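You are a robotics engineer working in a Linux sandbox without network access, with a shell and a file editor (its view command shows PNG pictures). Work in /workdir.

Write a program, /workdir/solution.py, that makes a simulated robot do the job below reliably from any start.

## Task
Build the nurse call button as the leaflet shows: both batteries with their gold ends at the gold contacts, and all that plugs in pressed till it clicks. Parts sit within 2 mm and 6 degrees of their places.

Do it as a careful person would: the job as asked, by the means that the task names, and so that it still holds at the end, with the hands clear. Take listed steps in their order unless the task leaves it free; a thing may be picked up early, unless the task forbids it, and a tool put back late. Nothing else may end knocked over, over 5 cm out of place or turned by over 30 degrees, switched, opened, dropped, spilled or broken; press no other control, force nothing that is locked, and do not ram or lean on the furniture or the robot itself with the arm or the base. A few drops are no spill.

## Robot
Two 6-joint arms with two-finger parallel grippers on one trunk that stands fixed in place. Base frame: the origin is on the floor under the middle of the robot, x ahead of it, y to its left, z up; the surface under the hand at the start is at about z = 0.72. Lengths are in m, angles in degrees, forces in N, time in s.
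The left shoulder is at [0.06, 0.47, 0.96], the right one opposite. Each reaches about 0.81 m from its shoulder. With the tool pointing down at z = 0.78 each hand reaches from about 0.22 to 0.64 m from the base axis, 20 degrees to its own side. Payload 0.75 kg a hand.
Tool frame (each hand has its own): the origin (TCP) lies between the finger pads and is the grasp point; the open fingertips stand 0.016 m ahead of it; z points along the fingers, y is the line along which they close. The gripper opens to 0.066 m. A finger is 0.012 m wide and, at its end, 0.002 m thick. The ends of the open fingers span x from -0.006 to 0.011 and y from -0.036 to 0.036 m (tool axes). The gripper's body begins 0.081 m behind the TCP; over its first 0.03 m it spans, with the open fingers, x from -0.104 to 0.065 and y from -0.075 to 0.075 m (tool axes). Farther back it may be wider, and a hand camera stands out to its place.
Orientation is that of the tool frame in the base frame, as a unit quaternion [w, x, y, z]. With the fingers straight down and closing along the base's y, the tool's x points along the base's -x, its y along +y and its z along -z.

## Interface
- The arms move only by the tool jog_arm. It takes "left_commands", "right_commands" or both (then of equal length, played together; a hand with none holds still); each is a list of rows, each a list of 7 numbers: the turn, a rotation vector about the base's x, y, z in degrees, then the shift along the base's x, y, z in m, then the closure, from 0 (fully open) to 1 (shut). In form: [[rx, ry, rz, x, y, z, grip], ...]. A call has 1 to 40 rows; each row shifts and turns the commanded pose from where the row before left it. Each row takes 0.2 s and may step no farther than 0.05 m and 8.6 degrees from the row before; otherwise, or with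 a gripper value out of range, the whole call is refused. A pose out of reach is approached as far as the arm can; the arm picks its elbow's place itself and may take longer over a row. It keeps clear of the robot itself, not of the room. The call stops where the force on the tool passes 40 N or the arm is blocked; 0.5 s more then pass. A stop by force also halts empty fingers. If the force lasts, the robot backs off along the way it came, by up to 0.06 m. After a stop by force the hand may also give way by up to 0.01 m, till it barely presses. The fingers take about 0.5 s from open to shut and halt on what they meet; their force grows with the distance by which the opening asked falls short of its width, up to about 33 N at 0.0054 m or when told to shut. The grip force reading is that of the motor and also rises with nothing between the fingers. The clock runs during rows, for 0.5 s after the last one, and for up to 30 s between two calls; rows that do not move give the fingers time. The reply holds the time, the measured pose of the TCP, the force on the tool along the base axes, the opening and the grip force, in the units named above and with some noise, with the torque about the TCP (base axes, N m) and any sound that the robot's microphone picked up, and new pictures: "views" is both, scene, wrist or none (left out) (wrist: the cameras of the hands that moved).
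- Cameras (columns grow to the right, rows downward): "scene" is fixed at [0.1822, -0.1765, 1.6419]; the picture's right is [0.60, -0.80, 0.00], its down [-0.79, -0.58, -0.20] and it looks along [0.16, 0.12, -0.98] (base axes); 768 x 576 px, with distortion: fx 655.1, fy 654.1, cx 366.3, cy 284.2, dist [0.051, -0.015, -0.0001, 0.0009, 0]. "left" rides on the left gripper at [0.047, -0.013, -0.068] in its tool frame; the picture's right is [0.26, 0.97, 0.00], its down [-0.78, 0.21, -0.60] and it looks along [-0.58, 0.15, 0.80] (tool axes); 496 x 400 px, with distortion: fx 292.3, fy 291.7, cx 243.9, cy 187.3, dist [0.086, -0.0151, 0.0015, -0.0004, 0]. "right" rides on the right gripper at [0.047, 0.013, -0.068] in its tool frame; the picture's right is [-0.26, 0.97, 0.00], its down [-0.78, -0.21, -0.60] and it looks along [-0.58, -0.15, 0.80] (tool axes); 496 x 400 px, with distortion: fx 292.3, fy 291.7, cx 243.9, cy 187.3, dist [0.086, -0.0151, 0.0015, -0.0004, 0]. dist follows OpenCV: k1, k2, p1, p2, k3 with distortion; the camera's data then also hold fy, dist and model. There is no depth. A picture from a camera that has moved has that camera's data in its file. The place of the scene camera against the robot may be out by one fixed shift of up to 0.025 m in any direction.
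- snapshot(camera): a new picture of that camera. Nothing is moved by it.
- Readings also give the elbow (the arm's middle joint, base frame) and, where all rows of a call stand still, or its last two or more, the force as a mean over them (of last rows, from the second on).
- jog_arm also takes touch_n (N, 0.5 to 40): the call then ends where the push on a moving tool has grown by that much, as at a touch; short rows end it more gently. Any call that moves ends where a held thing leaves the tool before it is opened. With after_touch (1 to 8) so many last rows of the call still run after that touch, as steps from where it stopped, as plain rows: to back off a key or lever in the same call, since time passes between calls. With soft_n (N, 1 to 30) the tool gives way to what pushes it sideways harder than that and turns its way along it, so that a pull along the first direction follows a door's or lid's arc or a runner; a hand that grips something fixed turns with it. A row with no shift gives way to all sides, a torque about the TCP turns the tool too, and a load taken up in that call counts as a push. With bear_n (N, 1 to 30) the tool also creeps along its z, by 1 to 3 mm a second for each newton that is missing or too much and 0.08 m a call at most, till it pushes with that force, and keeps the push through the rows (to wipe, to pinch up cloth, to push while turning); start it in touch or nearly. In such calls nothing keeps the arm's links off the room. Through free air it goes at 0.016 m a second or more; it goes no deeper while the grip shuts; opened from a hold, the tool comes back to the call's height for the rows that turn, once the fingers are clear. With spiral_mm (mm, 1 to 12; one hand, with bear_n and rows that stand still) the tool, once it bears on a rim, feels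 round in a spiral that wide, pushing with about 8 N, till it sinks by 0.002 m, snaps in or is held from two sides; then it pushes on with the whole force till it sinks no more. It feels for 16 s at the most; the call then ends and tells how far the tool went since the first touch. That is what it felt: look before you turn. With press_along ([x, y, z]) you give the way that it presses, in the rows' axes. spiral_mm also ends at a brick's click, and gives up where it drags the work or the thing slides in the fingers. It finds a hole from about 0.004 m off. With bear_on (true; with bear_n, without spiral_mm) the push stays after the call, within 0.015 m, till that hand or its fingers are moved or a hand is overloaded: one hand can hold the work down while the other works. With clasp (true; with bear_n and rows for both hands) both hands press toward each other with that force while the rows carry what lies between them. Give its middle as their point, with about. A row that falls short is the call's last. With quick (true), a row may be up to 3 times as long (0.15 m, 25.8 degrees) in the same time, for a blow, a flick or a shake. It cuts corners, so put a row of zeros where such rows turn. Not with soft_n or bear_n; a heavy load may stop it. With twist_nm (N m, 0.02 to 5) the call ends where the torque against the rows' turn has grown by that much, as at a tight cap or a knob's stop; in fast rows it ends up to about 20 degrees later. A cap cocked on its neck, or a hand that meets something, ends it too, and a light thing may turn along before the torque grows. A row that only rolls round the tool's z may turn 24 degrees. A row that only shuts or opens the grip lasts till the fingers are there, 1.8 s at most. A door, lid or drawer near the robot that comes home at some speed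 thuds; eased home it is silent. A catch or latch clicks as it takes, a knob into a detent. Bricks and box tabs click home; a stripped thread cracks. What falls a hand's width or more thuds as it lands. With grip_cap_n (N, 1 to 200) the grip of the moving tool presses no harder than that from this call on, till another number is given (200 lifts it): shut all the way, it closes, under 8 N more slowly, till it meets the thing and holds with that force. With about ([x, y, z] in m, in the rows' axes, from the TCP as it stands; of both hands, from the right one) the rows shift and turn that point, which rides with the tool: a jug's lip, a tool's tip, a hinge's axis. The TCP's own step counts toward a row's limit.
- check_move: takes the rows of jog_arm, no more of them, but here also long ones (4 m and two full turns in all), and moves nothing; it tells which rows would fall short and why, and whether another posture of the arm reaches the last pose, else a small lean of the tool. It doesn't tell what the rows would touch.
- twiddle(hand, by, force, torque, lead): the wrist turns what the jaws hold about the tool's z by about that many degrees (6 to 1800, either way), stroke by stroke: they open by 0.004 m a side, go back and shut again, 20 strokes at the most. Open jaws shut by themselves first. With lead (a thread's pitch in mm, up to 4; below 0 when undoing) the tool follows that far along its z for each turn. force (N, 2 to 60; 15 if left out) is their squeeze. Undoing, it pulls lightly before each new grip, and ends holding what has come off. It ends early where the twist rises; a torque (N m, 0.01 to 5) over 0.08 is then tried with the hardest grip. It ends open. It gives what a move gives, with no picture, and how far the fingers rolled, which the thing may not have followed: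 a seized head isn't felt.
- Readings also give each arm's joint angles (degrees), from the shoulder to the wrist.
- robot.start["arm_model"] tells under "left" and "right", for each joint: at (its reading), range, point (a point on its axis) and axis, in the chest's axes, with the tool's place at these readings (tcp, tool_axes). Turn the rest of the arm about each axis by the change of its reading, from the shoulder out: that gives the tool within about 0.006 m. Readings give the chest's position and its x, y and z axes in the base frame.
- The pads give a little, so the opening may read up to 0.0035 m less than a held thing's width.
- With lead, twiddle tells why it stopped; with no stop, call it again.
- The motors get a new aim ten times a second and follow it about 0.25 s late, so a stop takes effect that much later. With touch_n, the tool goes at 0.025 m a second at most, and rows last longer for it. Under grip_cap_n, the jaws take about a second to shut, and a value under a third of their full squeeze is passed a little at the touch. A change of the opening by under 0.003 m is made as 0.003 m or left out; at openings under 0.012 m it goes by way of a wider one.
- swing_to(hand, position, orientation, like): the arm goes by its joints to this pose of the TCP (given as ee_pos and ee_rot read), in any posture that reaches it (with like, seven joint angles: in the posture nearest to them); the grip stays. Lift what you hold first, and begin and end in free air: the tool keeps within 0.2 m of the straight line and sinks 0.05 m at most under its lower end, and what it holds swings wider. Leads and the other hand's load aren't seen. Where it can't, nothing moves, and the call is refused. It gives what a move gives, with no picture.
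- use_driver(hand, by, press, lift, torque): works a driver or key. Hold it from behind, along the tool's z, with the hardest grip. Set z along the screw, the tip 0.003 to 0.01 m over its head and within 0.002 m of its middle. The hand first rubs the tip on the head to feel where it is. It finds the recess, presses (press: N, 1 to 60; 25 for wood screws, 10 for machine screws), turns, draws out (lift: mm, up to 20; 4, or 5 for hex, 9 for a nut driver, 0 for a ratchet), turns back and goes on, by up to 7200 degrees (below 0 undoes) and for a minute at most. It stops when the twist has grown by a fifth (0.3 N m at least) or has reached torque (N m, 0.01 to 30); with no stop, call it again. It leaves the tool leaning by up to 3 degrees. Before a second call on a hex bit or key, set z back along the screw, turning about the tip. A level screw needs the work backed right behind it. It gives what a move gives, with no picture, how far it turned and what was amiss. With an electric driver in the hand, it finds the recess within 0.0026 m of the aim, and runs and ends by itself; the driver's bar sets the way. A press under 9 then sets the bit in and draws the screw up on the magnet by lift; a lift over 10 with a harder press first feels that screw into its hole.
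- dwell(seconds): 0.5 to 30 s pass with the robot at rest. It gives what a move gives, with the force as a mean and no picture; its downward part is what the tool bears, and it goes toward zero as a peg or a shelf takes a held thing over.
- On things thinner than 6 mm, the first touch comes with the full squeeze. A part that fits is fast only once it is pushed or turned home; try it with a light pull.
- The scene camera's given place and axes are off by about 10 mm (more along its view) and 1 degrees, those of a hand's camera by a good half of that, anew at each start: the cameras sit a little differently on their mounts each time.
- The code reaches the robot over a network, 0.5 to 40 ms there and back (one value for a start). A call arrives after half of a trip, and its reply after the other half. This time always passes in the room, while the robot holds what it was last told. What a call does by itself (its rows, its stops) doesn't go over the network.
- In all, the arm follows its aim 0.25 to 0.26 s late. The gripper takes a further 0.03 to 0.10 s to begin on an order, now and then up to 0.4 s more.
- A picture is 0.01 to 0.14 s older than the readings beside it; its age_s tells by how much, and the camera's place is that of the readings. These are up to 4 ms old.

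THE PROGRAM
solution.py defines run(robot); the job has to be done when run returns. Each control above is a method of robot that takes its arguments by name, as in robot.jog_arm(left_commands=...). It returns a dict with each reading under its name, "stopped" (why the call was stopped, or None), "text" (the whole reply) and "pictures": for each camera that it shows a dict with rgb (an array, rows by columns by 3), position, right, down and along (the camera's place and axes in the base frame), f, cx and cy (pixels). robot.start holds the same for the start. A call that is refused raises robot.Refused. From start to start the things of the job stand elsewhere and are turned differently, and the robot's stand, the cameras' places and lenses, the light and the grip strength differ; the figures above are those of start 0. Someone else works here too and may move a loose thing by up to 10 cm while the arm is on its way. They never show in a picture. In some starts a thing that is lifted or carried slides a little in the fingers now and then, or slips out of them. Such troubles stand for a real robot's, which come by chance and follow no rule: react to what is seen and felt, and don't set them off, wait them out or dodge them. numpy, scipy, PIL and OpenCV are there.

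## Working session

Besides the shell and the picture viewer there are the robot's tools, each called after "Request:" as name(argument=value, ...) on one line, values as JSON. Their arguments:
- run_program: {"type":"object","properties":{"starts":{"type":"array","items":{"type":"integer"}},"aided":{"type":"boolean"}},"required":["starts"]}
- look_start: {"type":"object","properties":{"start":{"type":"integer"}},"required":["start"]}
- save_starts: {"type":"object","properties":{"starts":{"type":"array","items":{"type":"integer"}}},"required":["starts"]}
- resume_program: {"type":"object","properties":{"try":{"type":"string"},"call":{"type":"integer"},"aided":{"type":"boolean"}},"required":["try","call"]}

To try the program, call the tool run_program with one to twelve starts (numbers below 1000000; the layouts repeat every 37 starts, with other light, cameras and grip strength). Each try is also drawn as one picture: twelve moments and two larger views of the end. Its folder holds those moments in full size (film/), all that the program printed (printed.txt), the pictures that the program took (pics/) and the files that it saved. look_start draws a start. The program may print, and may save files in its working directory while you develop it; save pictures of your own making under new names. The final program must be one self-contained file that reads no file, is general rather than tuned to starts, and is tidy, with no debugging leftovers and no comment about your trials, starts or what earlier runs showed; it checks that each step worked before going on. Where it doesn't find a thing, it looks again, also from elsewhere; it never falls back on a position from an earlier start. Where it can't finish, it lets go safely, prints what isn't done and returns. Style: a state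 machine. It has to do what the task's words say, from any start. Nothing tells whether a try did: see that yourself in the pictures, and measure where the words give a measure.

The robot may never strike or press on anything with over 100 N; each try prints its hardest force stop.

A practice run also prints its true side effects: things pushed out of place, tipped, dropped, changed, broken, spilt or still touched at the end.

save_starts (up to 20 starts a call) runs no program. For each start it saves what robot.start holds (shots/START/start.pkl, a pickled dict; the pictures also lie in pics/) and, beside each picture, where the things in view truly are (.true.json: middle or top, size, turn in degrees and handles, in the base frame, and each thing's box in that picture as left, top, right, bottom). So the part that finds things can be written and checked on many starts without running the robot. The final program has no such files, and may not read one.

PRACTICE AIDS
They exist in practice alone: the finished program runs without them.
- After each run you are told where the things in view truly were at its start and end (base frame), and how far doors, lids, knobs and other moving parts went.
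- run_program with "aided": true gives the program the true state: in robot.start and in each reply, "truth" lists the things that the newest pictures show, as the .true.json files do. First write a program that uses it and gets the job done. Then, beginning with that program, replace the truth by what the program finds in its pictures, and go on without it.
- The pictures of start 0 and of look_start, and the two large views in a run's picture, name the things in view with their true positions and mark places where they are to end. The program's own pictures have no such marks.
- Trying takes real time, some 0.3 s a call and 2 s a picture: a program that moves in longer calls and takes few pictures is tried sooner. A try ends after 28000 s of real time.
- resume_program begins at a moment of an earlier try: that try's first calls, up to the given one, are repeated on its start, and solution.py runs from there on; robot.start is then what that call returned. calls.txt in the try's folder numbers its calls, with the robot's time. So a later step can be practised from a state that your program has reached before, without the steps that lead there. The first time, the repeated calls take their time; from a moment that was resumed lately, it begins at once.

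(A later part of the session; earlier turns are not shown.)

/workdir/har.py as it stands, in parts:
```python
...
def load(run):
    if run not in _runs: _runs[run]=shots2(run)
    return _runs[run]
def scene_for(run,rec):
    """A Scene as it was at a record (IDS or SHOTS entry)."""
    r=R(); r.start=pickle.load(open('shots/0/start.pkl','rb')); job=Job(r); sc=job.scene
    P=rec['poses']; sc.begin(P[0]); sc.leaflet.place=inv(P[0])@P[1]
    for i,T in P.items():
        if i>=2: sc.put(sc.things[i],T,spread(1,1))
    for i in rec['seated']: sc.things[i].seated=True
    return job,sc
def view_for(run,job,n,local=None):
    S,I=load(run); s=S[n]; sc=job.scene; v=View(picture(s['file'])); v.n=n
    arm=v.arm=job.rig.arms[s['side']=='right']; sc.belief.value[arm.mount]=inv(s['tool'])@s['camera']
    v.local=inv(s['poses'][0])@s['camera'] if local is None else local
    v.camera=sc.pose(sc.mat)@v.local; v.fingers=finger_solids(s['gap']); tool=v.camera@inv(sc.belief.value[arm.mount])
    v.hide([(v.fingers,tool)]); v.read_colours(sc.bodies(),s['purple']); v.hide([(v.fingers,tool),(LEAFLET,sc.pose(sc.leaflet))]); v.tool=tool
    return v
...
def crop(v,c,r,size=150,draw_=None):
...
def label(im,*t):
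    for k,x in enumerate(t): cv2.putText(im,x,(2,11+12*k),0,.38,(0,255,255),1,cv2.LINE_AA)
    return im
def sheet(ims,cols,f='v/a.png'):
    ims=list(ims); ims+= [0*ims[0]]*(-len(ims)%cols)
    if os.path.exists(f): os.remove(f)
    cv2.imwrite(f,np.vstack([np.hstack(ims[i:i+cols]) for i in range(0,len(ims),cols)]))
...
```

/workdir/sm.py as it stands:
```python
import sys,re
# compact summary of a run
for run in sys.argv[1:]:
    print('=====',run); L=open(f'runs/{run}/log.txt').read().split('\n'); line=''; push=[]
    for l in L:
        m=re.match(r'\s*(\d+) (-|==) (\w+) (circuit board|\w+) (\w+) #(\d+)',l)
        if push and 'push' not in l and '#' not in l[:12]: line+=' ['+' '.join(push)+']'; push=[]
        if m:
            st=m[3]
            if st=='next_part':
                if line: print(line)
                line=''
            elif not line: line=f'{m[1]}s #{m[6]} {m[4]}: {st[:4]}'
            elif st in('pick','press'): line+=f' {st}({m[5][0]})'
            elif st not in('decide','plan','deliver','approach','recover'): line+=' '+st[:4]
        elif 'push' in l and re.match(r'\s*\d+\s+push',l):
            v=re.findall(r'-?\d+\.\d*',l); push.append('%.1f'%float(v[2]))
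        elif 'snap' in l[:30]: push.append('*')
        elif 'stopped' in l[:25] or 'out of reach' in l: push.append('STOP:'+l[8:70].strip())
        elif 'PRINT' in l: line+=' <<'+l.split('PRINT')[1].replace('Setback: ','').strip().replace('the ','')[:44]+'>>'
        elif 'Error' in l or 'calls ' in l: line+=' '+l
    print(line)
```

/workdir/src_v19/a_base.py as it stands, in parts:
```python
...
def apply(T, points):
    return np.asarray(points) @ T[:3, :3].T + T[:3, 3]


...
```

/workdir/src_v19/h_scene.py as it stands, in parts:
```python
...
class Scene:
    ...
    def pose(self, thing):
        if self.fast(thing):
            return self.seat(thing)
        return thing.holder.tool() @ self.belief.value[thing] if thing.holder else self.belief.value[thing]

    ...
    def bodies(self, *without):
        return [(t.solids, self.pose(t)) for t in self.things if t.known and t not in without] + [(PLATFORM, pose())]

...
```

```bash
cd /workdir && cat pg.py; python sm.py 036_start3 036_start32 036_start25 2>/dev/null | cut -c1-900 | head -90; ls runs | tail -20
```

```text
def run(robot):
    robot.start["pictures"]["left"]=robot.snapshot(camera="left")["pictures"]["left"]
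    job=Job(robot); arm=job.rig.arms[1]; arm.opening=.051; T0=raised(arm.tool(),.012); arm.anchor(raised(T0,.02)); P={'g':0,'leak':0}; D=[]
    _d=Arm.drive
    def d(self,q,push=0): return _d(self,q,push)-P['b']*np.array([0,0,1,0,0,0])+P['b']*P['w']*np.array([0,0,0,0,1,0])
    Arm.drive=d; _c=Arm.correct
    def c(self,T):
        q0=self.joints; g=_c(self,T); D.append(dict(P,q0=q0,goal=g,q=self.joints,drag=self.drag,cmd=arm_joints(self.shoulder,self.command),miss=apply(T-self.tool(),FINGERTIP)))
        P['b']=P['leak']*P['b']+P['g']*(self.joints-g)[2]; return g
    Arm.correct=c; rng=np.random.default_rng(0); V=[(0,0,0),(.5,0,0),(.5,.7,0),(.5,.7,.5)]; R={v:[] for v in V}
    for k in range(22):
        T=pose(T0[:3,3]+rng.normal(0,.002,3)*(1,1,0),T0[:3,:3])
        for v in V:
            P.update(g=v[0],leak=v[1],w=v[2],b=0,k=k); arm.lead=np.zeros((2,6))
            arm.move(raised(T,.023)); arm.move(raised(T,.003),.006); c0=STATE['calls']; m=arm.settle(T,.35*MM); R[v].append((STATE['calls']-c0,norm(m[:2])/MM))
    for v in V: r=np.array(R[v]); builtins.print(v,r[:,0].mean().round(1),r[:,1].mean().round(2),sorted(r[:,0].astype(int).tolist()),r[:,1].max().round(1))
    pickle.dump(D,open('d.pkl','wb'))
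===== 036_start3
106s #19 cover: sear exam
122s #21 buzzer: sear exam
165s #28 circuit board: exam pick(l) inse [5.3 5.1] [-0.6 -1.1 -1.1] chec
239s #74 radio: sear
284s #82 buzzer: exam pick(l) inse [5.7 5.1 4.6 2.6 2.2 2.1] inse put_ set_ [4.4 4.4] exam
380s #131 circuit board: insp exam <<circuit board is not where it was.>>
409s #140 circuit board: sear exam pick(l) [STOP:#160 stopped in row 3 (left hand): the held thing left the too] <<part slipped out of left hand.>>
478s #161 circuit board: exam pick(l) set_ [STOP:#181 stopped in row 18 (left hand): the held thing left the to] <<part slipped out of left hand.>>
534s #182 circuit board: exam pick(l) inse [-0.2 -0.3 -0.6] chec
601s #217 buzzer: exam pick(l) set_ [0.8 0.7] exam pick(l) set_ [0.8 0.7] exam pick(l) inse [8.4 7.8] [7.1 7.1] [7.1 7.0 6.1 * 1.8 1.9] chec
803s #318 lamp: exam pick(l) set_ [2.1 2.5] exam pick(l) inse [7.2 7.7] [7.9 8.3] [7.4 7.3 5.1 * 0.2 0.6] chec
916s #396 radio: exam pick(l) set_ [2.1 1.0] exam pick(r) inse [4.9 4.7] [5.0 4.8 4.3 1.8 * -0.8 -0.5] chec
1048s #468 switch: exam pick(r) inse [4.8 3.7 2.5 * -0.7 -0.7] chec
1116s #512 battery: exam pick(r) inse [4.3 3.2 2.2 * -1.2 -1.2] chec
1165s #546 battery: exam pick(r) inse <<battery cannot be lined up with its place.>> inse [4.1 3.2 2.3 * -1.5 -1.5] chec
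1244s #603 circuit board: insp
1250s #605 buzzer: insp
1254s #607 lamp: insp
1257s #609 radio: insp
1260s #611 switch: insp
1263s #613 battery: insp
1274s #619 battery: insp
1277s #621 cover: exam pick(r) inse <<cover cannot be lined up with its place.>> inse <<cover cannot be lined up with its place.>> inse <<cover cannot be lined up with its place.>> put_ <<there is no place to set cover down.>> put_ <<there is no place to set cover down.>> put_ <<there is no place to set cover down.>> put_ <<there is no place to set cover down.>> put_ <<there is no place to set cover down.>> put_ <<there is no place to set cover down.>> put_ <<there is no place to set cover down.>> put_ <<there is no place to set cover down.>> put_ <<there is no place to set cover down.>> put_ <<there is no place to set cover down.>> put_ <<there is no place to set cover down.>> put_ <<there is no place to set cover down.>> put_ <<there is no place to set cover down.>> put_ <<there is no place to set cover down.>> put_ <<there is no place to set cover down.>> put_ <<there is no place to s
===== 036_start32
96s #19 cover: sear exam
131s #27 radio: sear <<radio is nowhere to be seen.>>
185s #34 circuit board: exam pick(l) inse [-0.0 -0.1 0.2] chec
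247s #73 buzzer: exam pick(l) inse [6.3 6.2 3.9 3.3 2.9 3.0] inse [4.6 4.3 1.8 1.6 1.4 2.2] inse put_ set_ [2.7 3.0] exam <<buzzer is not where it was.>>
361s #142 circuit board: insp exam <<circuit board is not where it was.>>
385s #151 circuit board: sear
444s #158 circuit board: exam pick(l) set_ [0.9 0.4] exam pick(l) inse [1.5 -0.9 -0.9] chec
592s #230 buzzer: exam pick(l) set_ [1.2 1.0] exam pick(l) inse [7.1 10.6] [6.8 5.9 3.8 2.3 * -0.4 0.6] chec
707s #292 lamp: exam pick(l) inse [6.0 4.7 3.9 1.8 * -1.1 -0.2] chec
752s #325 radio: sear exam <<radio is not where it was.>>
829s #342 radio: sear
839s #345 radio: exam pick(l) set_ [0.9 0.6] exam pick(r) inse [4.4 3.7 2.4 0.8 * 0.6 0.1] chec
991s #411 switch: exam pick(l) set_ [0.3 1.1] exam pick(r) <<switch is not where it was.>>
1058s #442 switch: exam pick(r) <<switch is not where it was.>>
1109s #455 switch: exam pick(r) <<switch is not where it was.>>
1144s #464 switch: exam pick(r) inse [6.4 5.7 3.7 * 1.1 1.2] chec
1232s #509 battery: exam pick(r) inse [3.6 3.2 0.6 0.4 0.4 0.3 0.2 0.4 0.3] chec press(r) [3.5 * 1.3 0.2] chec
1304s #560 battery: exam pick(r) inse [3.9 -0.4 * -2.3 -2.3] chec
1364s #594 circuit board: insp
1366s #596 buzzer: insp
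1368s #598 lamp: insp
1371s #600 radio: insp
1373s #602 switch: insp
1376s #604 battery: insp
1378s #606 battery: insp
1380s #608 cover: exam pick(r) inse [1.2 0.9 0.3 0.1 -0.6 -1.0 -1.2 -1.6 -1.4] chec press(r) [4.1 3.8 3.6 3.6 3.5 * 2.8 2.9] chec
1484s #673 lens: exam pick(r) set_ [-1.1 -0.9] exam pick(l) inse [-0.0 -0.0 -0.3 -0.4 -0.9 1.1] inse [2.0 -3.9 -6.7 -5.3] inse [3.0 -3.9 -4.5 -4.1] <<lens does not go in.>> set_ [-2.1 -6.2] exam
1642s #778 cover: insp
1648s #780 lens: exam pick(l) inse [4.6 -0.1 -0.7 -0.9 -1.1 -0.4] inse [3.1 -4.4 -3.8] inse [0.5 -3.8 -4.0 -3.4] <<lens does not go in.>> set_ [-1.4 -3.7] exam
1751s #857 cover: insp
1757s #859 lens: exam pick(l) inse [0.9 -0.4 -0.4 -0.5 -0.7 1.5] inse [0.6 -2.0 -2.3 -2.5 -3.0 -3.4] chec insp press(l) [2.4 1.5 0.8 * 0.0 0.9] chec
1851s #929 key: exam pick(r) inse [1.8 0.5 -0.2 * -0.7 -0.6] chec
1932s #969 key: fini <<The call button is built.>> 1940 calls 970 pics 223 real 3205 cpu 398 setbacks 9
===== 036_start25
102s #19 cover: sear exam
116s #21 buzzer: sear
143s #23 lamp: sear exam <<lamp is not where it was.>>
214s #34 circuit board: exam pick(l) inse [0.4 0.4 0.3] chec
281s #73 buzzer: exam pick(l) inse [4.8 3.7 2.0 * -1.2 0.1] chec
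369s #114 lamp: sear exam pick(l) inse [4.8 2.2 1.7 * -1.8 -1.8] chec
430s #145 radio: exam pick(r) set_ [0.2 0.3] exam pick(l) set_ [2.9 2.9] exam pick(l) inse [5.9 6.2 5.1 5.0 3.6 2.1] inse <<radio cannot be lined up with its place.>> put_ set_ [-1.6 -3.1] exam pick(l) inse [5.7 5.0 3.8 * -0.1 -0.2] chec
720s #299 switch: exam pick(l) inse [5.3 5.3 5.3 5.2 4.9] inse [5.4 5.4 5.3 5.3 5.3] inse [5.7 5.5 4.5 2.9 * 0.1 -0.0] chec
812s #367 battery: exam pick(r) set_ [-0.6 -0.6] exam pick(r) inse [3.9 3.4 2.4 2.0 1.7 1.4 1.1 0.5 0.8] chec press(r) [3.6 * -1.2 -1.2] chec
961s #457 battery: exam pick(r) inse [5.8 4.9 4.0 1.6 * 0.3 0.6] chec
1004s #491 circuit board: insp
1007s #493 buzzer: insp
1009s #495 lamp: insp
1011s #497 radio: insp pick(l) <<fingers do not get round radio.>>
1047s #522 radio: insp pick(l) <<fingers do not get round radio.>>
1095s #550 radio: insp pick(l) <<fingers do not get round radio.>>
1142s #578 radio: insp
1155s #581 switch: insp
1157s #583 battery: insp
1159s #585 battery: insp
1161s #587 cover: exam pick(l) <<fingers do not get round cover.>>
1196s #608 cover: exam pick(l) inse [7.3 6.8 6.7 6.5 6.6] inse [2.3 1.1 0.5 0.5 0.5 0.5 0.5 0.5 0.5] chec press(l) [3.1 2.9 2.7 2.6 * 1.4 1.9] chec
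1300s #695 lens: exam pick(r) set_ [-0.2 -0.2] exam pick(l) inse [0.4 0.2 0.2 0.1 0.2 0.2] chec press(l) [1.5 * 0.2 0.7] chec
1423s #774 key: exam pick(r) set_ [0.6 0.5] exam pick(l) inse [1.2 * -0.4 -0.3] chec
1543s #834 key: fini <<The call button is built.>> 1550 calls 835 pics 168 real 2661 cpu 315 setbacks 6
031_start25
032_start32
033_start32
034_start32
035_start32
036_start1
036_start14
036_start16
036_start18
036_start2
036_start25
036_start3
036_start32
036_start34
036_start5
036_start7
036_start9
037_start3
038_start3
039_start3
```

```bash
cd /workdir && awk '/- insert buzzer/{c++} c>=1 && c<=2' runs/036_start3/log.txt | head -62 | cut -c1-170; echo; awk '/- insert buzzer/{c++} c>=1 && c<=3' runs/036_start32/log.txt | head -66 | cut -c1-170
```

```text
 327 - insert buzzer left #99 cpu 165   [-0.7  0.3  1.8] [-0.3 -0.2 -0.3]
 328    v30 work board ok 67/71 s1.5 [-0.1  0.3  0.1] [ 0.1 -0.2  0.1]
 328    v30 back ok 67/67 s1.3 [ 0.   0.3 -0.2] [0.1 0.  0.1]
 328    v30 circuit board ok 188/221 s1.6 [ 0.3 -0.2  0.3] [-0.  -0.   0.1]
 328    v30 buzzer ok 30/37 s0.8 [0.1 0.2 0.3] [ 0.6 -0.  -0.1]
 332    settle [-0.2 -1.1 -4.1] -> [-0.   0.5 -0. ] [-0.2  0.4  0.2] 4
 334      push 4 [0.2 0.3 5.7] [ 0.1 -0.5 -0.2] F [-6.3  6.7  3.9] gap 14.9
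 335      push 8 [-0.8  1.1  5.1] [ 0.1 -0.3 -0.3] F [-5.7  3.6  6.6] gap 14.9
 336      push 12 [-0.7  1.2  4.6] [ 0.1 -0.3 -0.3] F [ 4.1 -4.7  9.2] gap 14.9
 338      push 16 [-1.1  2.2  2.6] [ 0.7 -0.4 -0.5] F [  8.4 -10.   11.1] gap 14.5
 339      push 19 [-1.1  2.4  2.2] [ 0.8 -0.5 -0.6] F [ 7.5 -8.8 15.7] gap 14.5
 341      push None [-1.3  2.5  2.1] [ 0.8 -0.6 -0.5] F [ 2.3 -3.   0.2] gap 14.5
 341    v31 work board ok 63/66 s1.0 [-0.6  1.  -0.4] [0.  0.  0.1]
 341    v31 back ok 63/63 s1.0 [-0.3  0.8 -0.2] [0. 0. 0.]
 341    v31 circuit board ok 175/209 s1.2 [-0.2  0.5  0.3] [0.  0.1 0. ]
 341    v31 buzzer ok 21/34 s1.0 [-0.1  0.3  0.6] [-0.4  0.2  0.1]
 341 - insert buzzer left #113 cpu 166   [-0.7  0.2  0.8] [-0.4 -0.4 -0.4]
 343    v32 work board ok 66/70 s1.7 [-0.2 -0.8  0.2] [ 0.1 -0.3 -0.2]
 343    v32 back ok 66/66 s3.3 [-0.1 -0.9 -0. ] [-0.2 -0.  -0.1]
 343    v32 circuit board BAD 35/218 s1.4 [-0.2 -0.2  0. ] [-0.   0.  -0.2]
 343    v32 buzzer ok 20/34 s0.7 [ 0.1 -0.   0.4] [-0.3  0.1  0.1]
 343 - put_away buzzer left #115 cpu 166   [-0.4  0.1  0.5] [-0.5 -0.2 -0.5]
 343 - set_down buzzer left #115 cpu 166   [-0.4  0.1  0.5] [-0.5 -0.2 -0.5]
 350    v33 work board ok 25/25 s0.6 [-0.4 -0.4 -0.1] [-0.1  0.1 -0.1]
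 350    v33 buzzer ok 22/33 s1.0 [ 0.2  0.  -0.8] [ 0.   0.2 -0. ]
 353    settle [-0.3 -3.3 -8. ] -> [-0.9 -0.9 -0.5] [-0.3  0.2  0.5] 3
 354      push 2 [2.3 0.9 4.4] [ 0.3 -0.7 -0.6] F [-0.7  3.4  8.8] gap 14.5
 356      push None [1.8 1.2 4.4] [-0.6 -0.1  0.5] F [ 6.7 -5.8  2.6] gap 14.5
 361 - examine buzzer left #125 cpu 167   
 365    v34 work board ok 39/42 s0.3 [-0.2 -0.   0.1] [-0.  0. -0.]
 365     id142 buzzer [34] merit 1.25 odd 0.15 sure 1 U[-215.9  -10.     8.1] tilt 90 yaw 66 | err [-0.9  1.  -1.9] tilt 90 yaw -114 2.5s
 373    v35 work board ok 202/239 s0.6 [0.5 0.  0.3] [-0.  -0.  -0.1]
 373    v35 back ok 208/216 s0.8 [ 0.4 -0.3  0.1] [-0.1 -0.  -0. ]
 373    v35 circuit board BAD 4/149 s0.3 [-0.1 -0.  -0. ] [ 0.  0. -0.]
 380    v36 work board ok 50/50 s0.7 [-0.7 -0.3 -0.2] [-0.1  0.1 -0.1]
 380     id143 buzzer [34, 35, 36] merit 1.41 odd 0.15 sure 1 U[-215.9  -10.4   10.1] tilt 90 yaw -114 | err [-0.9  0.6  0.1] tilt 90 yaw -114 3.0s
 380    v36 buzzer ok 48/52 s0.1 [ 0.   0.1 -0.1] [ 0.  -0.  -0.1]
 380     id144 battery [34] merit 0.09 odd 0.00 sure 1 U[-271.6  155.2   -2.3] tilt 0 yaw -89 | err [-518.6  133.2   -9.3] tilt 9 yaw -61 0.5s
 380     id145 battery [34] merit 0.09 odd 0.00 sure 1 U[-271.6  155.2   -2.3] tilt 0 yaw -89 | err [-518.6  133.2   -9.3] tilt 9 yaw -61 0.5s
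 380     id146 switch [34] none 0.0s
 380     id147 switch [34] none 0.0s
 380     id148 switch [34] none 0.0s
 380     id149 lamp [34] none 0.0s
 380     id150 lamp [34] merit 0.24 odd 0.30 sure 0 U[-224.4  -30.5   33.3] tilt 109 yaw 132 | err [-181.4  -82.5   26.3] tilt 0 yaw 37 1.1s
 380     id151 radio [34] none 0.0s
 380     id152 radio [34] none 0.0s
 380     id153 radio [34] none 0.0s
 380 - decide buzzer left #131 cpu 176 U[-216.   -10.4   10.1] tilt 90 yaw -114 | err [-1.   0.6  0.1] tilt 90 yaw -114 [175.2  -7.7  90.8  -2.1] 
 380 == next_part buzzer left #131 cpu 176   
 380 - inspect circuit board left #131 cpu 176   
 389    v37 work board ok 115/128 s1.5 [-0.3 -0.1 -0.3] [ 0.3 -0.2 -0.2]
 389    v37 back ok 110/110 s0.9 [-0.2 -0.4 -0.1] [-0.   0.   0.1]
 389    v37 circuit board BAD 59/284 s11.1 [ 5.2 -0.2 15.1] [-0.2 -1.3 -0.4]
 393    v38 work board ok 127/129 s1.0 [ 0.1 -0.3 -0.7] [-0.   0.1 -0. ]
 393    v38 back ok 163/172 s0.9 [ 0.4 -0.2  0.2] [-0.1 -0.1 -0.1]
 393    v38 circuit board BAD 13/302 s3.3 [ 0.1 -0.1  1. ] [-0.2  0.2 13.2]
 406    v39 work board ok 160/177 s1.3 [ 0.7  1.1 -0.7] [ 0.1  0.1 -0.1]
 406    v39 back ok 148/176 s0.8 [ 0.4 -0.4 -0.1] [-0.  0. -0.]
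 406    v39 circuit board BAD 2/297 s0.8 [-0.1 -0.  -0.2] [-0.1  0.   2.9]
 406 - examine circuit board right #138 cpu 179   
 409    v40 work board ok 166/169 s0.9 [-0.1 -0.2 -0.3] [ 0.  -0.1 -0. ]
 409    v40 back ok 208/229 s0.8 [-0.3 -0.2  0.1] [ 0.   0.1 -0. ]

 300 - insert buzzer left #98 cpu 139   [ 0.3 -0.1  0.5] [-0.   0.2 -0.1]
 302    v31 work board ok 82/82 s0.6 [-0.3 -0.5  0. ] [-0.  0. -0.]
 302    v31 back ok 201/216 s1.0 [-0.  -0.   0.3] [-0.1 -0.1 -0. ]
 302    v31 circuit board ok 262/291 s1.1 [ 0.2 -0.1 -0.2] [-0.1 -0.3 -0. ]
 302    v31 buzzer ok 29/37 s0.3 [ 0.1 -0.1  0.2] [-0.1 -0.1 -0. ]
 305    settle [ 3.4 -2.3  0.8] -> [ 0.1 -0.   1.6] [0.6 0.1 0.5] 3
 306      push 4 [ 0.7 -0.5  6.3] [-0.9 -0.3 -0.5] F [-0.4 -0.2  6. ] gap 14.5
 307      push 8 [-0.6  0.8  6.2] [0.4 0.1 0. ] F [-5.   6.2  6.7] gap 14.5
 308      push 12 [-1.6  1.5  3.9] [0.1 0.2 0. ] F [12.2 -9.6  7. ] gap 14.5
 310      push 16 [-2.2  2.   3.3] [0.2 0.5 0.3] F [ 2.1 -0.7 12.6] gap 14.5
 311      push 19 [-2.2  2.1  2.9] [0.1 0.4 0.4] F [ 5.5 -3.8 16. ] gap 14.5
 314      push None [-2.   2.7  3. ] [-0.3  0.4  0.2] F [ 2.9 -4.5  0.5] gap 14.5
 314    v32 work board ok 79/80 s0.4 [-0.5  0.2 -0.1] [-0.  0. -0.]
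 314    v32 back ok 217/230 s1.3 [-0.2  0.4  0.4] [-0.1 -0.1 -0. ]
 314    v32 circuit board ok 238/271 s1.8 [-0.5  1.3 -0.2] [-0.  -0.1 -0. ]
 314    v32 buzzer ok 23/38 s1.0 [-0.4  0.1 -0.2] [-0.2 -0.3  0. ]
 314 - insert buzzer left #111 cpu 140   [-0.  -0.   0.4] [-0.1  0.7 -0.1]
 315    v33 work board ok 82/83 s0.7 [-0.2 -0.   0.1] [0.  0.  0.1]
 315    v33 back ok 219/234 s1.2 [ 0.1 -0.   0.3] [-0.1 -0.1  0.1]
 315    v33 circuit board ok 233/272 s0.5 [-0.1 -0.1 -0. ] [ 0.  -0.1  0.1]
 315    v33 buzzer ok 26/36 s1.6 [ 0.2 -0.1 -1.4] [-0.2 -0.2 -0. ]
 322    settle [ 1.2 -1.3  0.2] -> [-0.2  0.  -0.3] [0.4 0.3 0.3] 7
 323      push 4 [-0.1 -0.1  4.6] [-0.5 -0.3 -0.2] F [-9.   6.7  5.7] gap 14.5
 324      push 8 [-1.4  0.9  4.3] [ 0.3  0.5 -0.1] F [-5.5  7.   5.1] gap 14.5
 326      push 12 [-1.2  0.8  1.8] [ 0.2  0.  -0. ] F [ 8.7 -7.8 10. ] gap 14.5
 327      push 16 [-1.3  0.9  1.6] [-0.1  0.2  0.4] F [ 6.2 -4.  12.8] gap 14.5
 328      push 19 [-1.4  0.9  1.4] [-0.2  0.3  0.5] F [-2.   2.4 15.4] gap 14.5
 331      push None [-1.6  1.2  2.2] [0.1 0.7 0.3] F [-4.9  4.5  0.4] gap 14.5
 331    v34 work board ok 80/80 s0.3 [-0.3  0.1 -0. ] [ 0.   0.  -0.1]
 331    v34 back ok 210/225 s1.4 [-0.1  0.   0.5] [-0.1 -0.2 -0.1]
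 331    v34 circuit board ok 250/285 s0.8 [-0.4  0.3 -0.1] [ 0.  -0.1 -0. ]
 331    v34 buzzer ok 27/38 s1.0 [-0.1 -0.2 -0.5] [-0.2 -0.1  0. ]
 331 - insert buzzer left #128 cpu 141   [-0.7  0.2  2.1] [-0.3  1.1 -0.3]
 332    v35 work board ok 87/87 s0.7 [-0.1 -0.1 -0.5] [ 0.   0.  -0.1]
 332    v35 back ok 248/264 s0.9 [ 0.2 -0.2  0. ] [-0.1 -0.1 -0. ]
 332    v35 circuit board BAD 21/248 s1.1 [-0.3 -0.  -0. ] [-0.  0.  0.]
 332    v35 buzzer ok 25/37 s0.8 [-0.  -0.  -0.7] [-0.2 -0.1 -0. ]
 332 - put_away buzzer left #130 cpu 141   [-1.1  0.2  2.7] [-0.4  1.3 -0.3]
 332 - set_down buzzer left #130 cpu 141   [-1.1  0.2  2.7] [-0.4  1.3 -0.3]
 340    v36 work board ok 12/22 s1.4 [ 1.  -1.2  1.1] [ 0.  -0.2  0. ]
 340    v36 buzzer BAD 18/41 s6.1 [-2.2 -0.  -2.3] [-0.4 -0.5  0.1]
 340    v36 buzzer BAD 49/51 s6.6 [-4.4  1.7  1.4] [ 6.9 17.9  3.1]
 342    settle [  1.2  -0.9 -10.7] -> [ 1.1 -0.5  0.8] [-0.3 -0.3 -0.3] 2
 343      push 2 [-1.   0.5  2.7] [0.2 0.3 0.1] F [-4.9  2.9  9. ] gap 14.7
 346      push None [-1.4  0.9  3. ] [0.5 0.4 0.2] F [ 0.1  0.  -0.1] gap 14.7
 354 - examine buzzer left #139 cpu 142   
 357    v37 work board ok 45/58 s2.1 [ 1.9 -1.3  1.5] [-0.  -0.3 -0.2]
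 357     id119 buzzer [37] none 0.0s
 357     id120 buzzer [37] merit 0.91 odd 0.15 sure 0 U[-211.8    8.2    5.4] tilt 91 yaw -129 | err [-0.8  0.2 -2.6] tilt 90 yaw -128 1.3s
 357     id121 battery [37] merit 0.18 odd 0.00 sure 0 U[-245.2  109.7   -2. ] tilt 2 yaw -162 | err [-423.2  107.7   -9. ] tilt 9 yaw 138 0.7s
 357     id122 battery [37] merit 0.18 odd 0.00 sure 0 U[-245.2  109.7   -2. ] tilt 2 yaw -162 | err [-423.2  107.7   -9. ] tilt 9 yaw 138 0.8s
 357 PRINT Setback: the buzzer is not where it was.
 357 - recover buzzer left #141 cpu 145   
 361 == next_part buzzer left #142 cpu 145   
 361 - inspect circuit board left #142 cpu 145   
 365    v38 work board ok 128/128 s0.8 [-0.2  0.3 -0.8] [-0.   0.2  0. ]
 365    v38 back ok 124/125 s0.8 [ 0.4 -0.1 -0.1] [ 0.  -0.1 -0.1]
 365    v38 circuit board BAD 47/306 s11.8 [ 5.3  0.9 16.6] [ 0.8 -1.5 -0.9]
 368    v39 work board ok 131/131 s0.7 [ 0.1  0.4 -0.3] [ 0.  -0.   0.1]
 368    v39 back ok 189/196 s0.6 [0.2 0.1 0.2] [-0.1 -0.   0.1]
 368    v39 circuit board BAD 9/297 s3.3 [ 0.1 -0.1  0.7] [-0.1  0.1 12.9]
 382    v40 work board ok 141/142 s1.2 [0.3 1.  0. ] [-0.1 -0.2 -0.1]
 382    v40 back ok 184/233 s1.0 [ 0.2 -0.5  0.3] [-0.   0.  -0.1]
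 382    v40 circuit board BAD 4/311 s2.9 [ 0.3 -0.   0.3] [  0.1  -0.  -11.5]
 382 - examine circuit board right #149 cpu 148   
 385    v41 work board ok 158/158 s1.3 [-0.2  0.2 -0.7] [-0.  -0.2  0.1]
```

```bash
cd /workdir && grep -n "class Ground" -B12 -A42 src/i_find.py; grep -n "def spread" -A6 src/*.py
```

```text
37-    sheet = scene.pose(scene.mat) @ pose(LEAFLET_PLACE) @ LEAFLET[0].frame
38-    points = apply(sheet, np.stack(np.meshgrid(ALONG_LEAFLET, 0, np.arange(-0.14, -0.09, 0.005)), -1)[0])
39-    seen = view.sees(points.reshape(-1, 3), []).reshape(points.shape[:2])
40-    return ((view.sample(view.project(points), view.unlike[PAINT["table"]]) - 0.5) * seen).mean(1)
41-
42-
43-def place_leaflet(scene, votes):
44-    shifts = np.arange(-0.06, 0.06, CELL)
45-    fits = (np.abs(ALONG_LEAFLET - shifts[:, None]) < LEAFLET[0].half[0]) @ votes - np.abs(shifts)
46-    scene.leaflet.place = pose(LEAFLET_PLACE + (shifts[fits.argmax()], 0, 0))
47-
48-
49:class Ground:
50-    """How high the known things stand above the work board's top, over the field where parts may lie."""
51-
52-    def __init__(self, scene, *without):
53-        self.frame = scene.pose(scene.mat)
54-        eye = apply(self.frame, 100 * UP)
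55-        ways = apply(self.frame, FIELD_GRID).reshape(-1, 3) - eye
56-        depth = cast(scene.bodies(scene.leaflet, *without)[:-1], eye, unit(ways))[0]
57-        self.height = np.maximum(norm(ways) - depth, -MAT_THICKNESS * MM).reshape(FIELD_GRID.shape[:2])
58-
59-    def under(self, points):
60-        cells = np.rint((apply(inv(self.frame), points)[:, :2] - FIELD[0]) / CELL).astype(int)
61-        column, row = np.clip(cells, 0, np.array(self.height.shape[::-1]) - 1).T
62-        return self.height[row, column] + self.frame[2, 3]
63-
64-    def rest(self, part, centre, turn):
65-        """How high the middle of a part that is so turned comes to lie, and whether the ground is level there."""
66-        offsets = (part.points - part.centre) @ turn.T
67-        inner, outer = self.under(centre + offsets * 0.6), self.under(centre + offsets + 4 * MM * unit(offsets))
68-        return (inner - offsets[:, 2]).max(), np.ptp(outer) < 2 * MM
69-
70-
71-def attitudes(part):
72-    """The different ways in which a part may lie: its turns, how unusual they are, and whether it lies on a face."""
73-    ways = {0: 0, 12: 0.3}
74-    if part.topples:
75-        ways = {0: 0, 90: 0.15, 26: 0.25, 64: 0.3} | ({45: 0.25} if part.shiny else {180: 0.15, 118: 0.3, 152: 0.3})
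76-    alike = SPINS_OF_RADIO @ part.alike[:, None] if part.shiny else part.alike
77-    return [(choices, ways[angle], angle % 90 == 0) for angle, choices in tilted_turns(ways, alike)]
78-
79-
80-def doubled(x, y):
81-    """Directions with their angles doubled, which makes opposite ones the same."""
82-    return np.stack([x * x - y * y, 2 * x * y], -1)
83-
84-
85-class Patch:
86-    """The piece of a picture round a spot, seen square on: how much each pixel speaks for each of the part's paints,
87-    and which way its edges run."""
88-
89-    def __init__(self, scene, view, part, spot):
90-        view.camera = scene.pose(scene.mat) @ view.local
91-        self.view, self.part, self.eye = view, part, view.camera[:3, 3]
src/d_view.py:196:def spread(shift, turn):
src/d_view.py-197-    """The covariance of independent errors: shifts in mm and turns in degrees, one or three of each."""
src/d_view.py-198-    return np.diag(np.r_[np.ones(3) * shift * MM, np.ones(3) * turn * DEG] ** 2)
src/d_view.py-199-
src/d_view.py-200-
src/d_view.py-201-def tints(rgb):
src/d_view.py-202-    """Each pixel's brightness, red against green, and blue against yellow, as logarithms."""
```

```bash
cd /workdir && awk '/- pick switch right/{c++} c>=1' runs/036_start32/log.txt | grep -v "id[0-9]" | head -50 | cut -c1-170; echo; awk '/- inspect radio/{c++} c>=1' runs/036_start25/log.txt | grep -v "id[0-9]\|work board\| back " | head -60 | cut -c1-190
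```

```text
1037 - pick switch right #437 cpu 307   
1057    v112 work board ok 14/14 s1.0 [0.7 0.1 1.3] [ 0.  -0.1  0.1]
1057    v112 switch BAD 21/50 s1.8 [ 1.5 -0.9 -0.2] [-0.2 -0.2 -0.4]
1057    v112 switch BAD 21/50 s0.6 [ 1.6 -1.  -0.1] [-0.1 -0.1 -1.3]
1057 PRINT Setback: the switch is not where it was.
1057 - recover switch right #441 cpu 308   
1058 == next_part switch right #442 cpu 308   
1058 - examine switch right #442 cpu 308   
1074    v113 work board ok 32/32 s0.4 [-0.  -0.  -0.3] [0.  0.1 0. ]
1078    v114 work board ok 67/67 s1.7 [-0.3 -1.3  1.5] [-0.2  0.1  0. ]
1085    v115 work board ok 11/11 s0.5 [ 0.5  0.1 -0.1] [ 0.  -0.1 -0. ]
1085    v115 switch ok 59/66 s0.4 [0.1 0.1 0.2] [ 0.2 -0.1  0.1]
1085 - decide switch left #450 cpu 315 U[-132.6 -119.5    8.2] tilt 1 yaw 133 | err [-0.6  0.5  1.2] tilt 0 yaw -46 [170.1 -11.3   1.   43.4] 
1085 - plan switch left #450 cpu 315   
1085    plan rw14:37>36t4 cost 35.2 1.1s
1085 - pick switch right #450 cpu 316   
1107    v116 work board ok 17/17 s0.8 [ 0.6 -0.1  0.9] [ 0.  -0.1  0. ]
1107    v116 switch BAD 21/50 s1.7 [ 1.1 -1.6 -0.2] [-0.2 -0.3  0.5]
1107    v116 switch BAD 21/50 s0.6 [ 1.1 -1.6 -0.3] [-0.1 -0.2  0.6]
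1107 PRINT Setback: the switch is not where it was.
1107 - recover switch right #454 cpu 316   
1109 == next_part switch right #455 cpu 316   
1109 - examine switch right #455 cpu 316   
1124    v117 work board ok 71/78 s2.2 [-0.   0.3  1.7] [-0.4 -0.   0.1]
1124    v117 back ok 25/25 s1.0 [-0.1  0.6 -0.3] [0. 0. 0.]
1124    v117 switch ok 66/66 s0.1 [-0.  -0.   0.1] [-0.  -0.1 -0. ]
1124 - decide switch left #459 cpu 318 U[-132.4 -119.8    7. ] tilt 0 yaw 134 | err [-0.4  0.2 -0. ] tilt 0 yaw -46 [170.2 -12.4   0.6  44.4] 
1124 - plan switch left #459 cpu 318   
1124    plan rw14:36>36t4 cost 36.9 0.9s
1124 - pick switch right #459 cpu 319   
1142    v118 work board ok 16/16 s0.9 [ 0.1 -0.2  0.9] [ 0. -0. -0.]
1142    v118 switch BAD 21/50 s2.0 [ 1.4 -1.3 -0.3] [-0.1 -0.3 -0.7]
1142    v118 switch BAD 21/50 s0.7 [ 1.4 -1.3 -0.5] [ 0.  -0.2 -1.6]
1142 PRINT Setback: the switch is not where it was.
1142 - recover switch right #463 cpu 319   
1144 == next_part switch right #464 cpu 319   
1144 - examine switch right #464 cpu 319   
1159    v119 work board ok 15/15 s0.2 [ 0.3  0.  -0.1] [-0. -0.  0.]
1164    v120 work board ok 64/64 s1.3 [-0.3 -0.7  1. ] [-0.2  0.1  0.1]
1171    v121 work board ok 54/58 s0.8 [ 0.8  0.1 -0.1] [ 0.  -0.1 -0.1]
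1171    v121 back ok 12/12 s0.7 [0.4 0.  0.2] [ 0.  -0.1 -0.1]
1171    v121 switch ok 65/66 s0.2 [ 0.  -0.  -0.1] [-0.  -0.1  0.2]
1171 - decide switch left #472 cpu 327 U[-132.4 -120.3    7.6] tilt 0 yaw 134 | err [-0.4 -0.3  0.6] tilt 0 yaw -46 [170.6 -11.8   0.8  44. ] 
1171 - plan switch left #472 cpu 327   
1171    plan rw14:36>36t4 cost 34.7 1.1s
1171 - pick switch right #472 cpu 328   
1194    v122 work board ok 18/18 s0.6 [0.4 0.3 0.7] [ 0.1 -0.1  0.1]
1194    v122 switch ok 25/50 s1.2 [ 0.6 -0.5 -0.2] [ 0.1 -0.6  0.2]
1196    v123 switch ok 42/66 s0.8 [ 0.1 -0.4  0. ] [-0.4  0.2 -0.2]
1199    settle [ 2.3  0.5 -0.5] -> [ 1.1 -0.1 -0.3] [ 0.5 -0.3  0.3] 3

1011 - inspect radio right #497 cpu 271   
1014    v111 circuit board ok 132/147 s1.2 [-0.1  0.3  0.1] [-0.2  0.2 -0.1]
1014    v111 radio ok 50/50 s1.8 [-0.4  0.4  0.1] [ 0.5 -1.2 -5.3]
1014 - decide radio right #499 cpu 272 U[10.8 -4.8 18.3] tilt 0 yaw -5 | err [ 0.2  0.2 -0.7] tilt 1 yaw -5 [ 0.5  0.1  1.1 -5.3] 
1014 - plan radio right #499 cpu 272   
1014    plan lw20:18>18 cost 8.3 1.0s
1014 - pick radio left #499 cpu 273   
1027    v112 circuit board ok 85/92 s1.0 [ 0.1  0.2 -0.2] [ 0.2 -0.2 -0.1]
1027    v112 radio ok 60/74 s1.7 [-0.5  0.3  1.2] [-0.8  0.3  0.3]
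1028    v113 circuit board ok 114/119 s0.6 [ 0.1 -0.  -0.2] [ 0.1 -0.1 -0. ]
1028    v113 radio ok 80/91 s0.7 [0.1 0.4 0.2] [ 0.  -0.3  0.1]
1035    settle [ 0.9 -3.1  1.9] -> [ 1.1 -0.5  2.2] [-0.3  0.4 -0.3] 7
1045    settle [ 1.9 -0.9  2.4] -> [ 0.5 -3.5  4. ] [ 0.3  0.8 -0.3] 9
1045 PRINT Setback: the fingers do not get round the radio.
1045 - recover radio left #521 cpu 273   
1047 == next_part radio left #522 cpu 273   
1047 - inspect radio left #522 cpu 273   
1059    v114 circuit board ok 161/178 s0.8 [-0.1  0.1  0.3] [-0.1  0.1  0. ]
1059    v114 radio ok 48/48 s1.5 [-0.2  0.4 -0.2] [ 1.  -0.5 -4.7]
1059 - decide radio right #525 cpu 274 U[11.  -4.7 18. ] tilt 1 yaw -5 | err [ 0.3  0.3 -1. ] tilt 1 yaw -5 [ 0.3 -0.2  1.  -4.7] 
1059 - plan radio right #525 cpu 274   
1059    plan lw20:17>18 cost 9.4 0.9s
1059 - pick radio left #525 cpu 275   
1073    v115 circuit board ok 87/96 s0.8 [ 0.2 -0.1 -0.1] [ 0.  -0.1 -0.1]
1073    v115 radio ok 64/74 s1.2 [-0.   0.2  0.8] [-0.5 -0.2  0.2]
1074    v116 circuit board ok 108/116 s1.4 [ 0.3 -0.2 -0.1] [ 0.  0. -0.]
1074    v116 radio ok 84/91 s1.1 [0.1 0.1 0.1] [-0.5 -0.4  0.1]
1083    settle [ 3.1 -3.3  3.4] -> [ 1.1 -2.4  3.7] [-0.   0.6 -0.4] 9
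1093    settle [ 2.9 -2.3  2.4] -> [ 0.5 -2.4  2.7] [ 0.   0.2 -0.2] 9
1093 PRINT Setback: the fingers do not get round the radio.
1093 - recover radio left #549 cpu 275   
1095 == next_part radio left #550 cpu 275   
1095 - inspect radio left #550 cpu 275   
1107    v117 circuit board ok 161/181 s0.7 [-0.1 -0.   0.2] [-0.1  0.1  0. ]
1107    v117 radio ok 48/48 s1.6 [-0.2  0.4 -0.2] [ 1.1 -0.5 -4.7]
1107 - decide radio right #553 cpu 276 U[11.  -4.7 17.9] tilt 1 yaw -5 | err [ 0.4  0.2 -1.1] tilt 1 yaw -5 [ 0.3 -0.2  1.1 -4.7] 
1107 - plan radio right #553 cpu 276   
1107    plan lw20:17>18 cost 10.0 0.9s
1107 - pick radio left #553 cpu 277   
1121    v118 circuit board ok 87/97 s0.7 [ 0.2 -0.1 -0.1] [-0. -0. -0.]
1121    v118 radio ok 63/74 s1.9 [-0.3  0.4  1.3] [-0.1 -0.7  0.4]
1122    v119 circuit board ok 109/118 s1.7 [ 0.3 -0.4 -0.1] [-0. -0.  0.]
1122    v119 radio ok 82/91 s0.8 [0.1 0.2 0.1] [-0.4  0.1  0.2]
1131    settle [ 1.6 -3.5  2.4] -> [ 0.8 -2.6  4.2] [-0.3  0.8 -0.1] 9
1140    settle [ 1.5 -4.1  4.1] -> [ 2.5 -3.8  3.9] [-0.4 -0.2 -0.1] 9
1140 PRINT Setback: the fingers do not get round the radio.
1140 - recover radio left #577 cpu 277   
1142 == next_part radio left #578 cpu 277   
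1142 - inspect radio left #578 cpu 277   
1155    v120 circuit board ok 148/161 s1.2 [ 0.2 -0.   0.2] [-0.1  0.1  0.1]
1155    v120 radio ok 50/50 s1.5 [-0.1  0.4  0.3] [ 0.8 -0.6 -4.6]
1155 - decide radio right #581 cpu 278 U[11.  -4.6 18.4] tilt 1 yaw -5 | err [ 0.4  0.3 -0.6] tilt 1 yaw -5 [ 0.3  0.3  0.9 -4.6] 
1155 == next_part radio right #581 cpu 278   
1155 - inspect switch right #581 cpu 278   
1157    v121 circuit board ok 183/199 s1.2 [ 0.2 -0.1 -0. ] [-0.  -0.   0.1]
1157    v121 switch ok 60/60 s1.0 [-0.3 -0.2 -0. ] [ 0.1  1.2 -0.2]
1157 - decide switch right #583 cpu 278 U[-12.1   0.1  19. ] tilt 2 yaw -0 | err [-0.1 -0.6  0. ] tilt 0 yaw -180 [ 0.2 -0.   1.2 -0.2] 
1157 == next_part switch right #583 cpu 278   
1157 - inspect battery right #583 cpu 278   
1159    v122 circuit board ok 70/117 s2.2 [0.3 0.3 0.4] [ 0.  -0.   0.1]
```

```bash
cd /workdir && cat har.py | head -50; grep -n "^def fit" -B14 -A62 src/d_view.py
```

```text
from dev import *
from cal4 import shots2
class R: pass
_jobs={}
_runs={}
def load(run):
    if run not in _runs: _runs[run]=shots2(run)
    return _runs[run]
def scene_for(run,rec):
    """A Scene as it was at a record (IDS or SHOTS entry)."""
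    r=R(); r.start=pickle.load(open('shots/0/start.pkl','rb')); job=Job(r); sc=job.scene
    P=rec['poses']; sc.begin(P[0]); sc.leaflet.place=inv(P[0])@P[1]
    for i,T in P.items():
        if i>=2: sc.put(sc.things[i],T,spread(1,1))
    for i in rec['seated']: sc.things[i].seated=True
    return job,sc
def view_for(run,job,n,local=None):
    S,I=load(run); s=S[n]; sc=job.scene; v=View(picture(s['file'])); v.n=n
    arm=v.arm=job.rig.arms[s['side']=='right']; sc.belief.value[arm.mount]=inv(s['tool'])@s['camera']
    v.local=inv(s['poses'][0])@s['camera'] if local is None else local
    v.camera=sc.pose(sc.mat)@v.local; v.fingers=finger_solids(s['gap']); tool=v.camera@inv(sc.belief.value[arm.mount])
    v.hide([(v.fingers,tool)]); v.read_colours(sc.bodies(),s['purple']); v.hide([(v.fingers,tool),(LEAFLET,sc.pose(sc.leaflet))]); v.tool=tool
    return v
def true_place(rec,sc,name):
    b=rec['truth']['back'][0]; U=pose((*b['centre'][:2],.729),rot_z(b['yaw']*DEG))
    return [(apply(sc.pose(sc.back)@inv(U),t['centre']),t['tilt'],t['yaw']-b['yaw']) for t in rec['truth'].get(name,[])]
def crop(v,c,r,size=150,draw_=None):
    px=v.project(c); w=max(int(r*v.focal[0]/norm(c-v.camera[:3,3])),8); s=size/(2*w)
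    M=np.array([[s,0,size/2-s*px[0]],[0,s,size/2-s*px[1]]]); im=cv2.warpAffine(v.rgb[...,::-1],M,(size,size),flags=cv2.INTER_CUBIC)
    im=(255*(im/np.percentile(v.rgb,99.5)).clip(0,1)**.7).astype(np.uint8).copy()
    if draw_:
        e=Edges(v,[draw_[0]],draw_[1],3)
        if len(e.points):
            o,g=e.search(v,2)
            for p,ok in zip(e.pixels,(abs(o)<1.2)&(g>.15)): q=M@np.r_[p,1]; cv2.circle(im,(int(q[0]*16),int(q[1]*16)),12,(0,255,0) if ok else (0,0,255),-1,cv2.LINE_AA,4)
    return im
def label(im,*t):
    for k,x in enumerate(t): cv2.putText(im,x,(2,11+12*k),0,.38,(0,255,255),1,cv2.LINE_AA)
    return im
def sheet(ims,cols,f='v/a.png'):
    ims=list(ims); ims+= [0*ims[0]]*(-len(ims)%cols)
    if os.path.exists(f): os.remove(f)
    cv2.imwrite(f,np.vstack([np.hstack(ims[i:i+cols]) for i in range(0,len(ims),cols)]))
RUNS=sorted(r for r in os.listdir('runs') if r>='012')
154-
155-class Fit:
156-    """A fitted frame and what the picture alone says of it, rated by how strong the edge is at each expected point
157-    and by how many pixels it misses that point."""
158-
159-    def __init__(self, frame, information=np.zeros((6, 6)), strengths=np.zeros(0), misses=np.zeros(0)):
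160-        self.frame, self.information = frame, information
161-        self.agreement = (np.clip((strengths - 0.08) / 0.15, 0, 1) * (2.5 * np.exp(-(misses / 1.2) ** 2) - 1) - 0.5).sum()
162-        strengths = strengths * (np.abs(misses) < 1.2)
163-        self.found, self.expected = int((strengths > 0.15).sum()), len(strengths)
164-        self.support = self.found / max(self.expected, 1)
165-        self.merit = np.minimum(strengths, 0.7).sum() * self.support + 1e-6 * self.expected
166-
167-
168:def fit(view, solids, others, frame, prior, reaches=(5, 3, 2), spacing=3.0, start=None):
169-    """Moves the solids' frame until their edges meet the picture's.
170-
171-    `prior` is the information matrix that ties the frame to where it was; the search begins at `start`. A seventh
172-    unknown takes up how much blur swells or shrinks the whole outline.
173-    """
174-    current = frame if start is None else start
175-    tie = np.diag(np.full(7, 1 / 0.2 ** 2))
176-    tie[:6, :6] = prior
177-    for reach in reaches:
178-        edges = Edges(view, [(solids, current)], others, spacing)
179-        X = edges.points
180-        if len(X) < 8:
181-            return Fit(current)
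182-        offset, strength = edges.search(view, reach)
183-        pull = ((view.project(X + 1e-5 * np.eye(3)[:, None]) - edges.pixels) * edges.normals).sum(2).T / 1e-5
184-        J = np.c_[pull, np.cross(X - current[:3, 3], pull), edges.outward]
185-        trust = np.clip((strength - 0.08) / 0.25, 0, 1) / (0.5 ** 2 * max(1, len(X) / 40))
186-        away, change = np.r_[gap(current, frame), 0], np.zeros(7)
187-        for scale in np.geomspace(reach * 1.2, max(0.8, reach * 0.25), 6):
188-            weight = trust / (1 + ((offset - J @ change) / scale) ** 2) ** 2
189-            H = (J.T * weight) @ J
190-            change = np.linalg.solve(H + tie, J.T @ (weight * offset) - tie @ away)
191-        current = nudge(current, change[:6])
192-    information = H[:6, :6] - np.outer(H[6, :6], H[6, :6]) / (H[6, 6] + tie[6, 6])
193-    return Fit(current, information, strength, offset - J @ change)
194-
195-
196-def spread(shift, turn):
197-    """The covariance of independent errors: shifts in mm and turns in degrees, one or three of each."""
198-    return np.diag(np.r_[np.ones(3) * shift * MM, np.ones(3) * turn * DEG] ** 2)
199-
200-
201-def tints(rgb):
202-    """Each pixel's brightness, red against green, and blue against yellow, as logarithms."""
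203-    mix = np.array([[1 / 3, 1 / 3, 1 / 3], [1, -1, 0], [-0.5, -0.5, 1]], np.float32)
204-    return np.log(cv2.GaussianBlur(rgb, (0, 0), 0.8) + 4) @ mix.T
```

```bash
cd /workdir && export OMP_NUM_THREADS=1 OPENBLAS_NUM_THREADS=1 && cat > t50.py <<'E'
from har import *
import sys
run=sys.argv[1]; name=sys.argv[2]; ims=[]
for n in map(int,sys.argv[3:]):
    S,I=load(run); job,sc=scene_for(run,S[n]); v=view_for(run,job,n); p=[t for t in sc.things if t.name==name][0]
    T=sc.pose(p) if not p.seated else sc.belief.value[p]
    ims+= [label(crop(v,apply(T,p.centre),p.radius*1.8,260),f'v{n}'),crop(v,apply(T,p.centre),p.radius*1.8,260,((p.solids,T),sc.bodies(p)+[(v.fingers,v.tool)]))]
sheet(ims,4)
E
python t50.py 036_start32 switch 112 122 123 121
```

```text
(no output)
```

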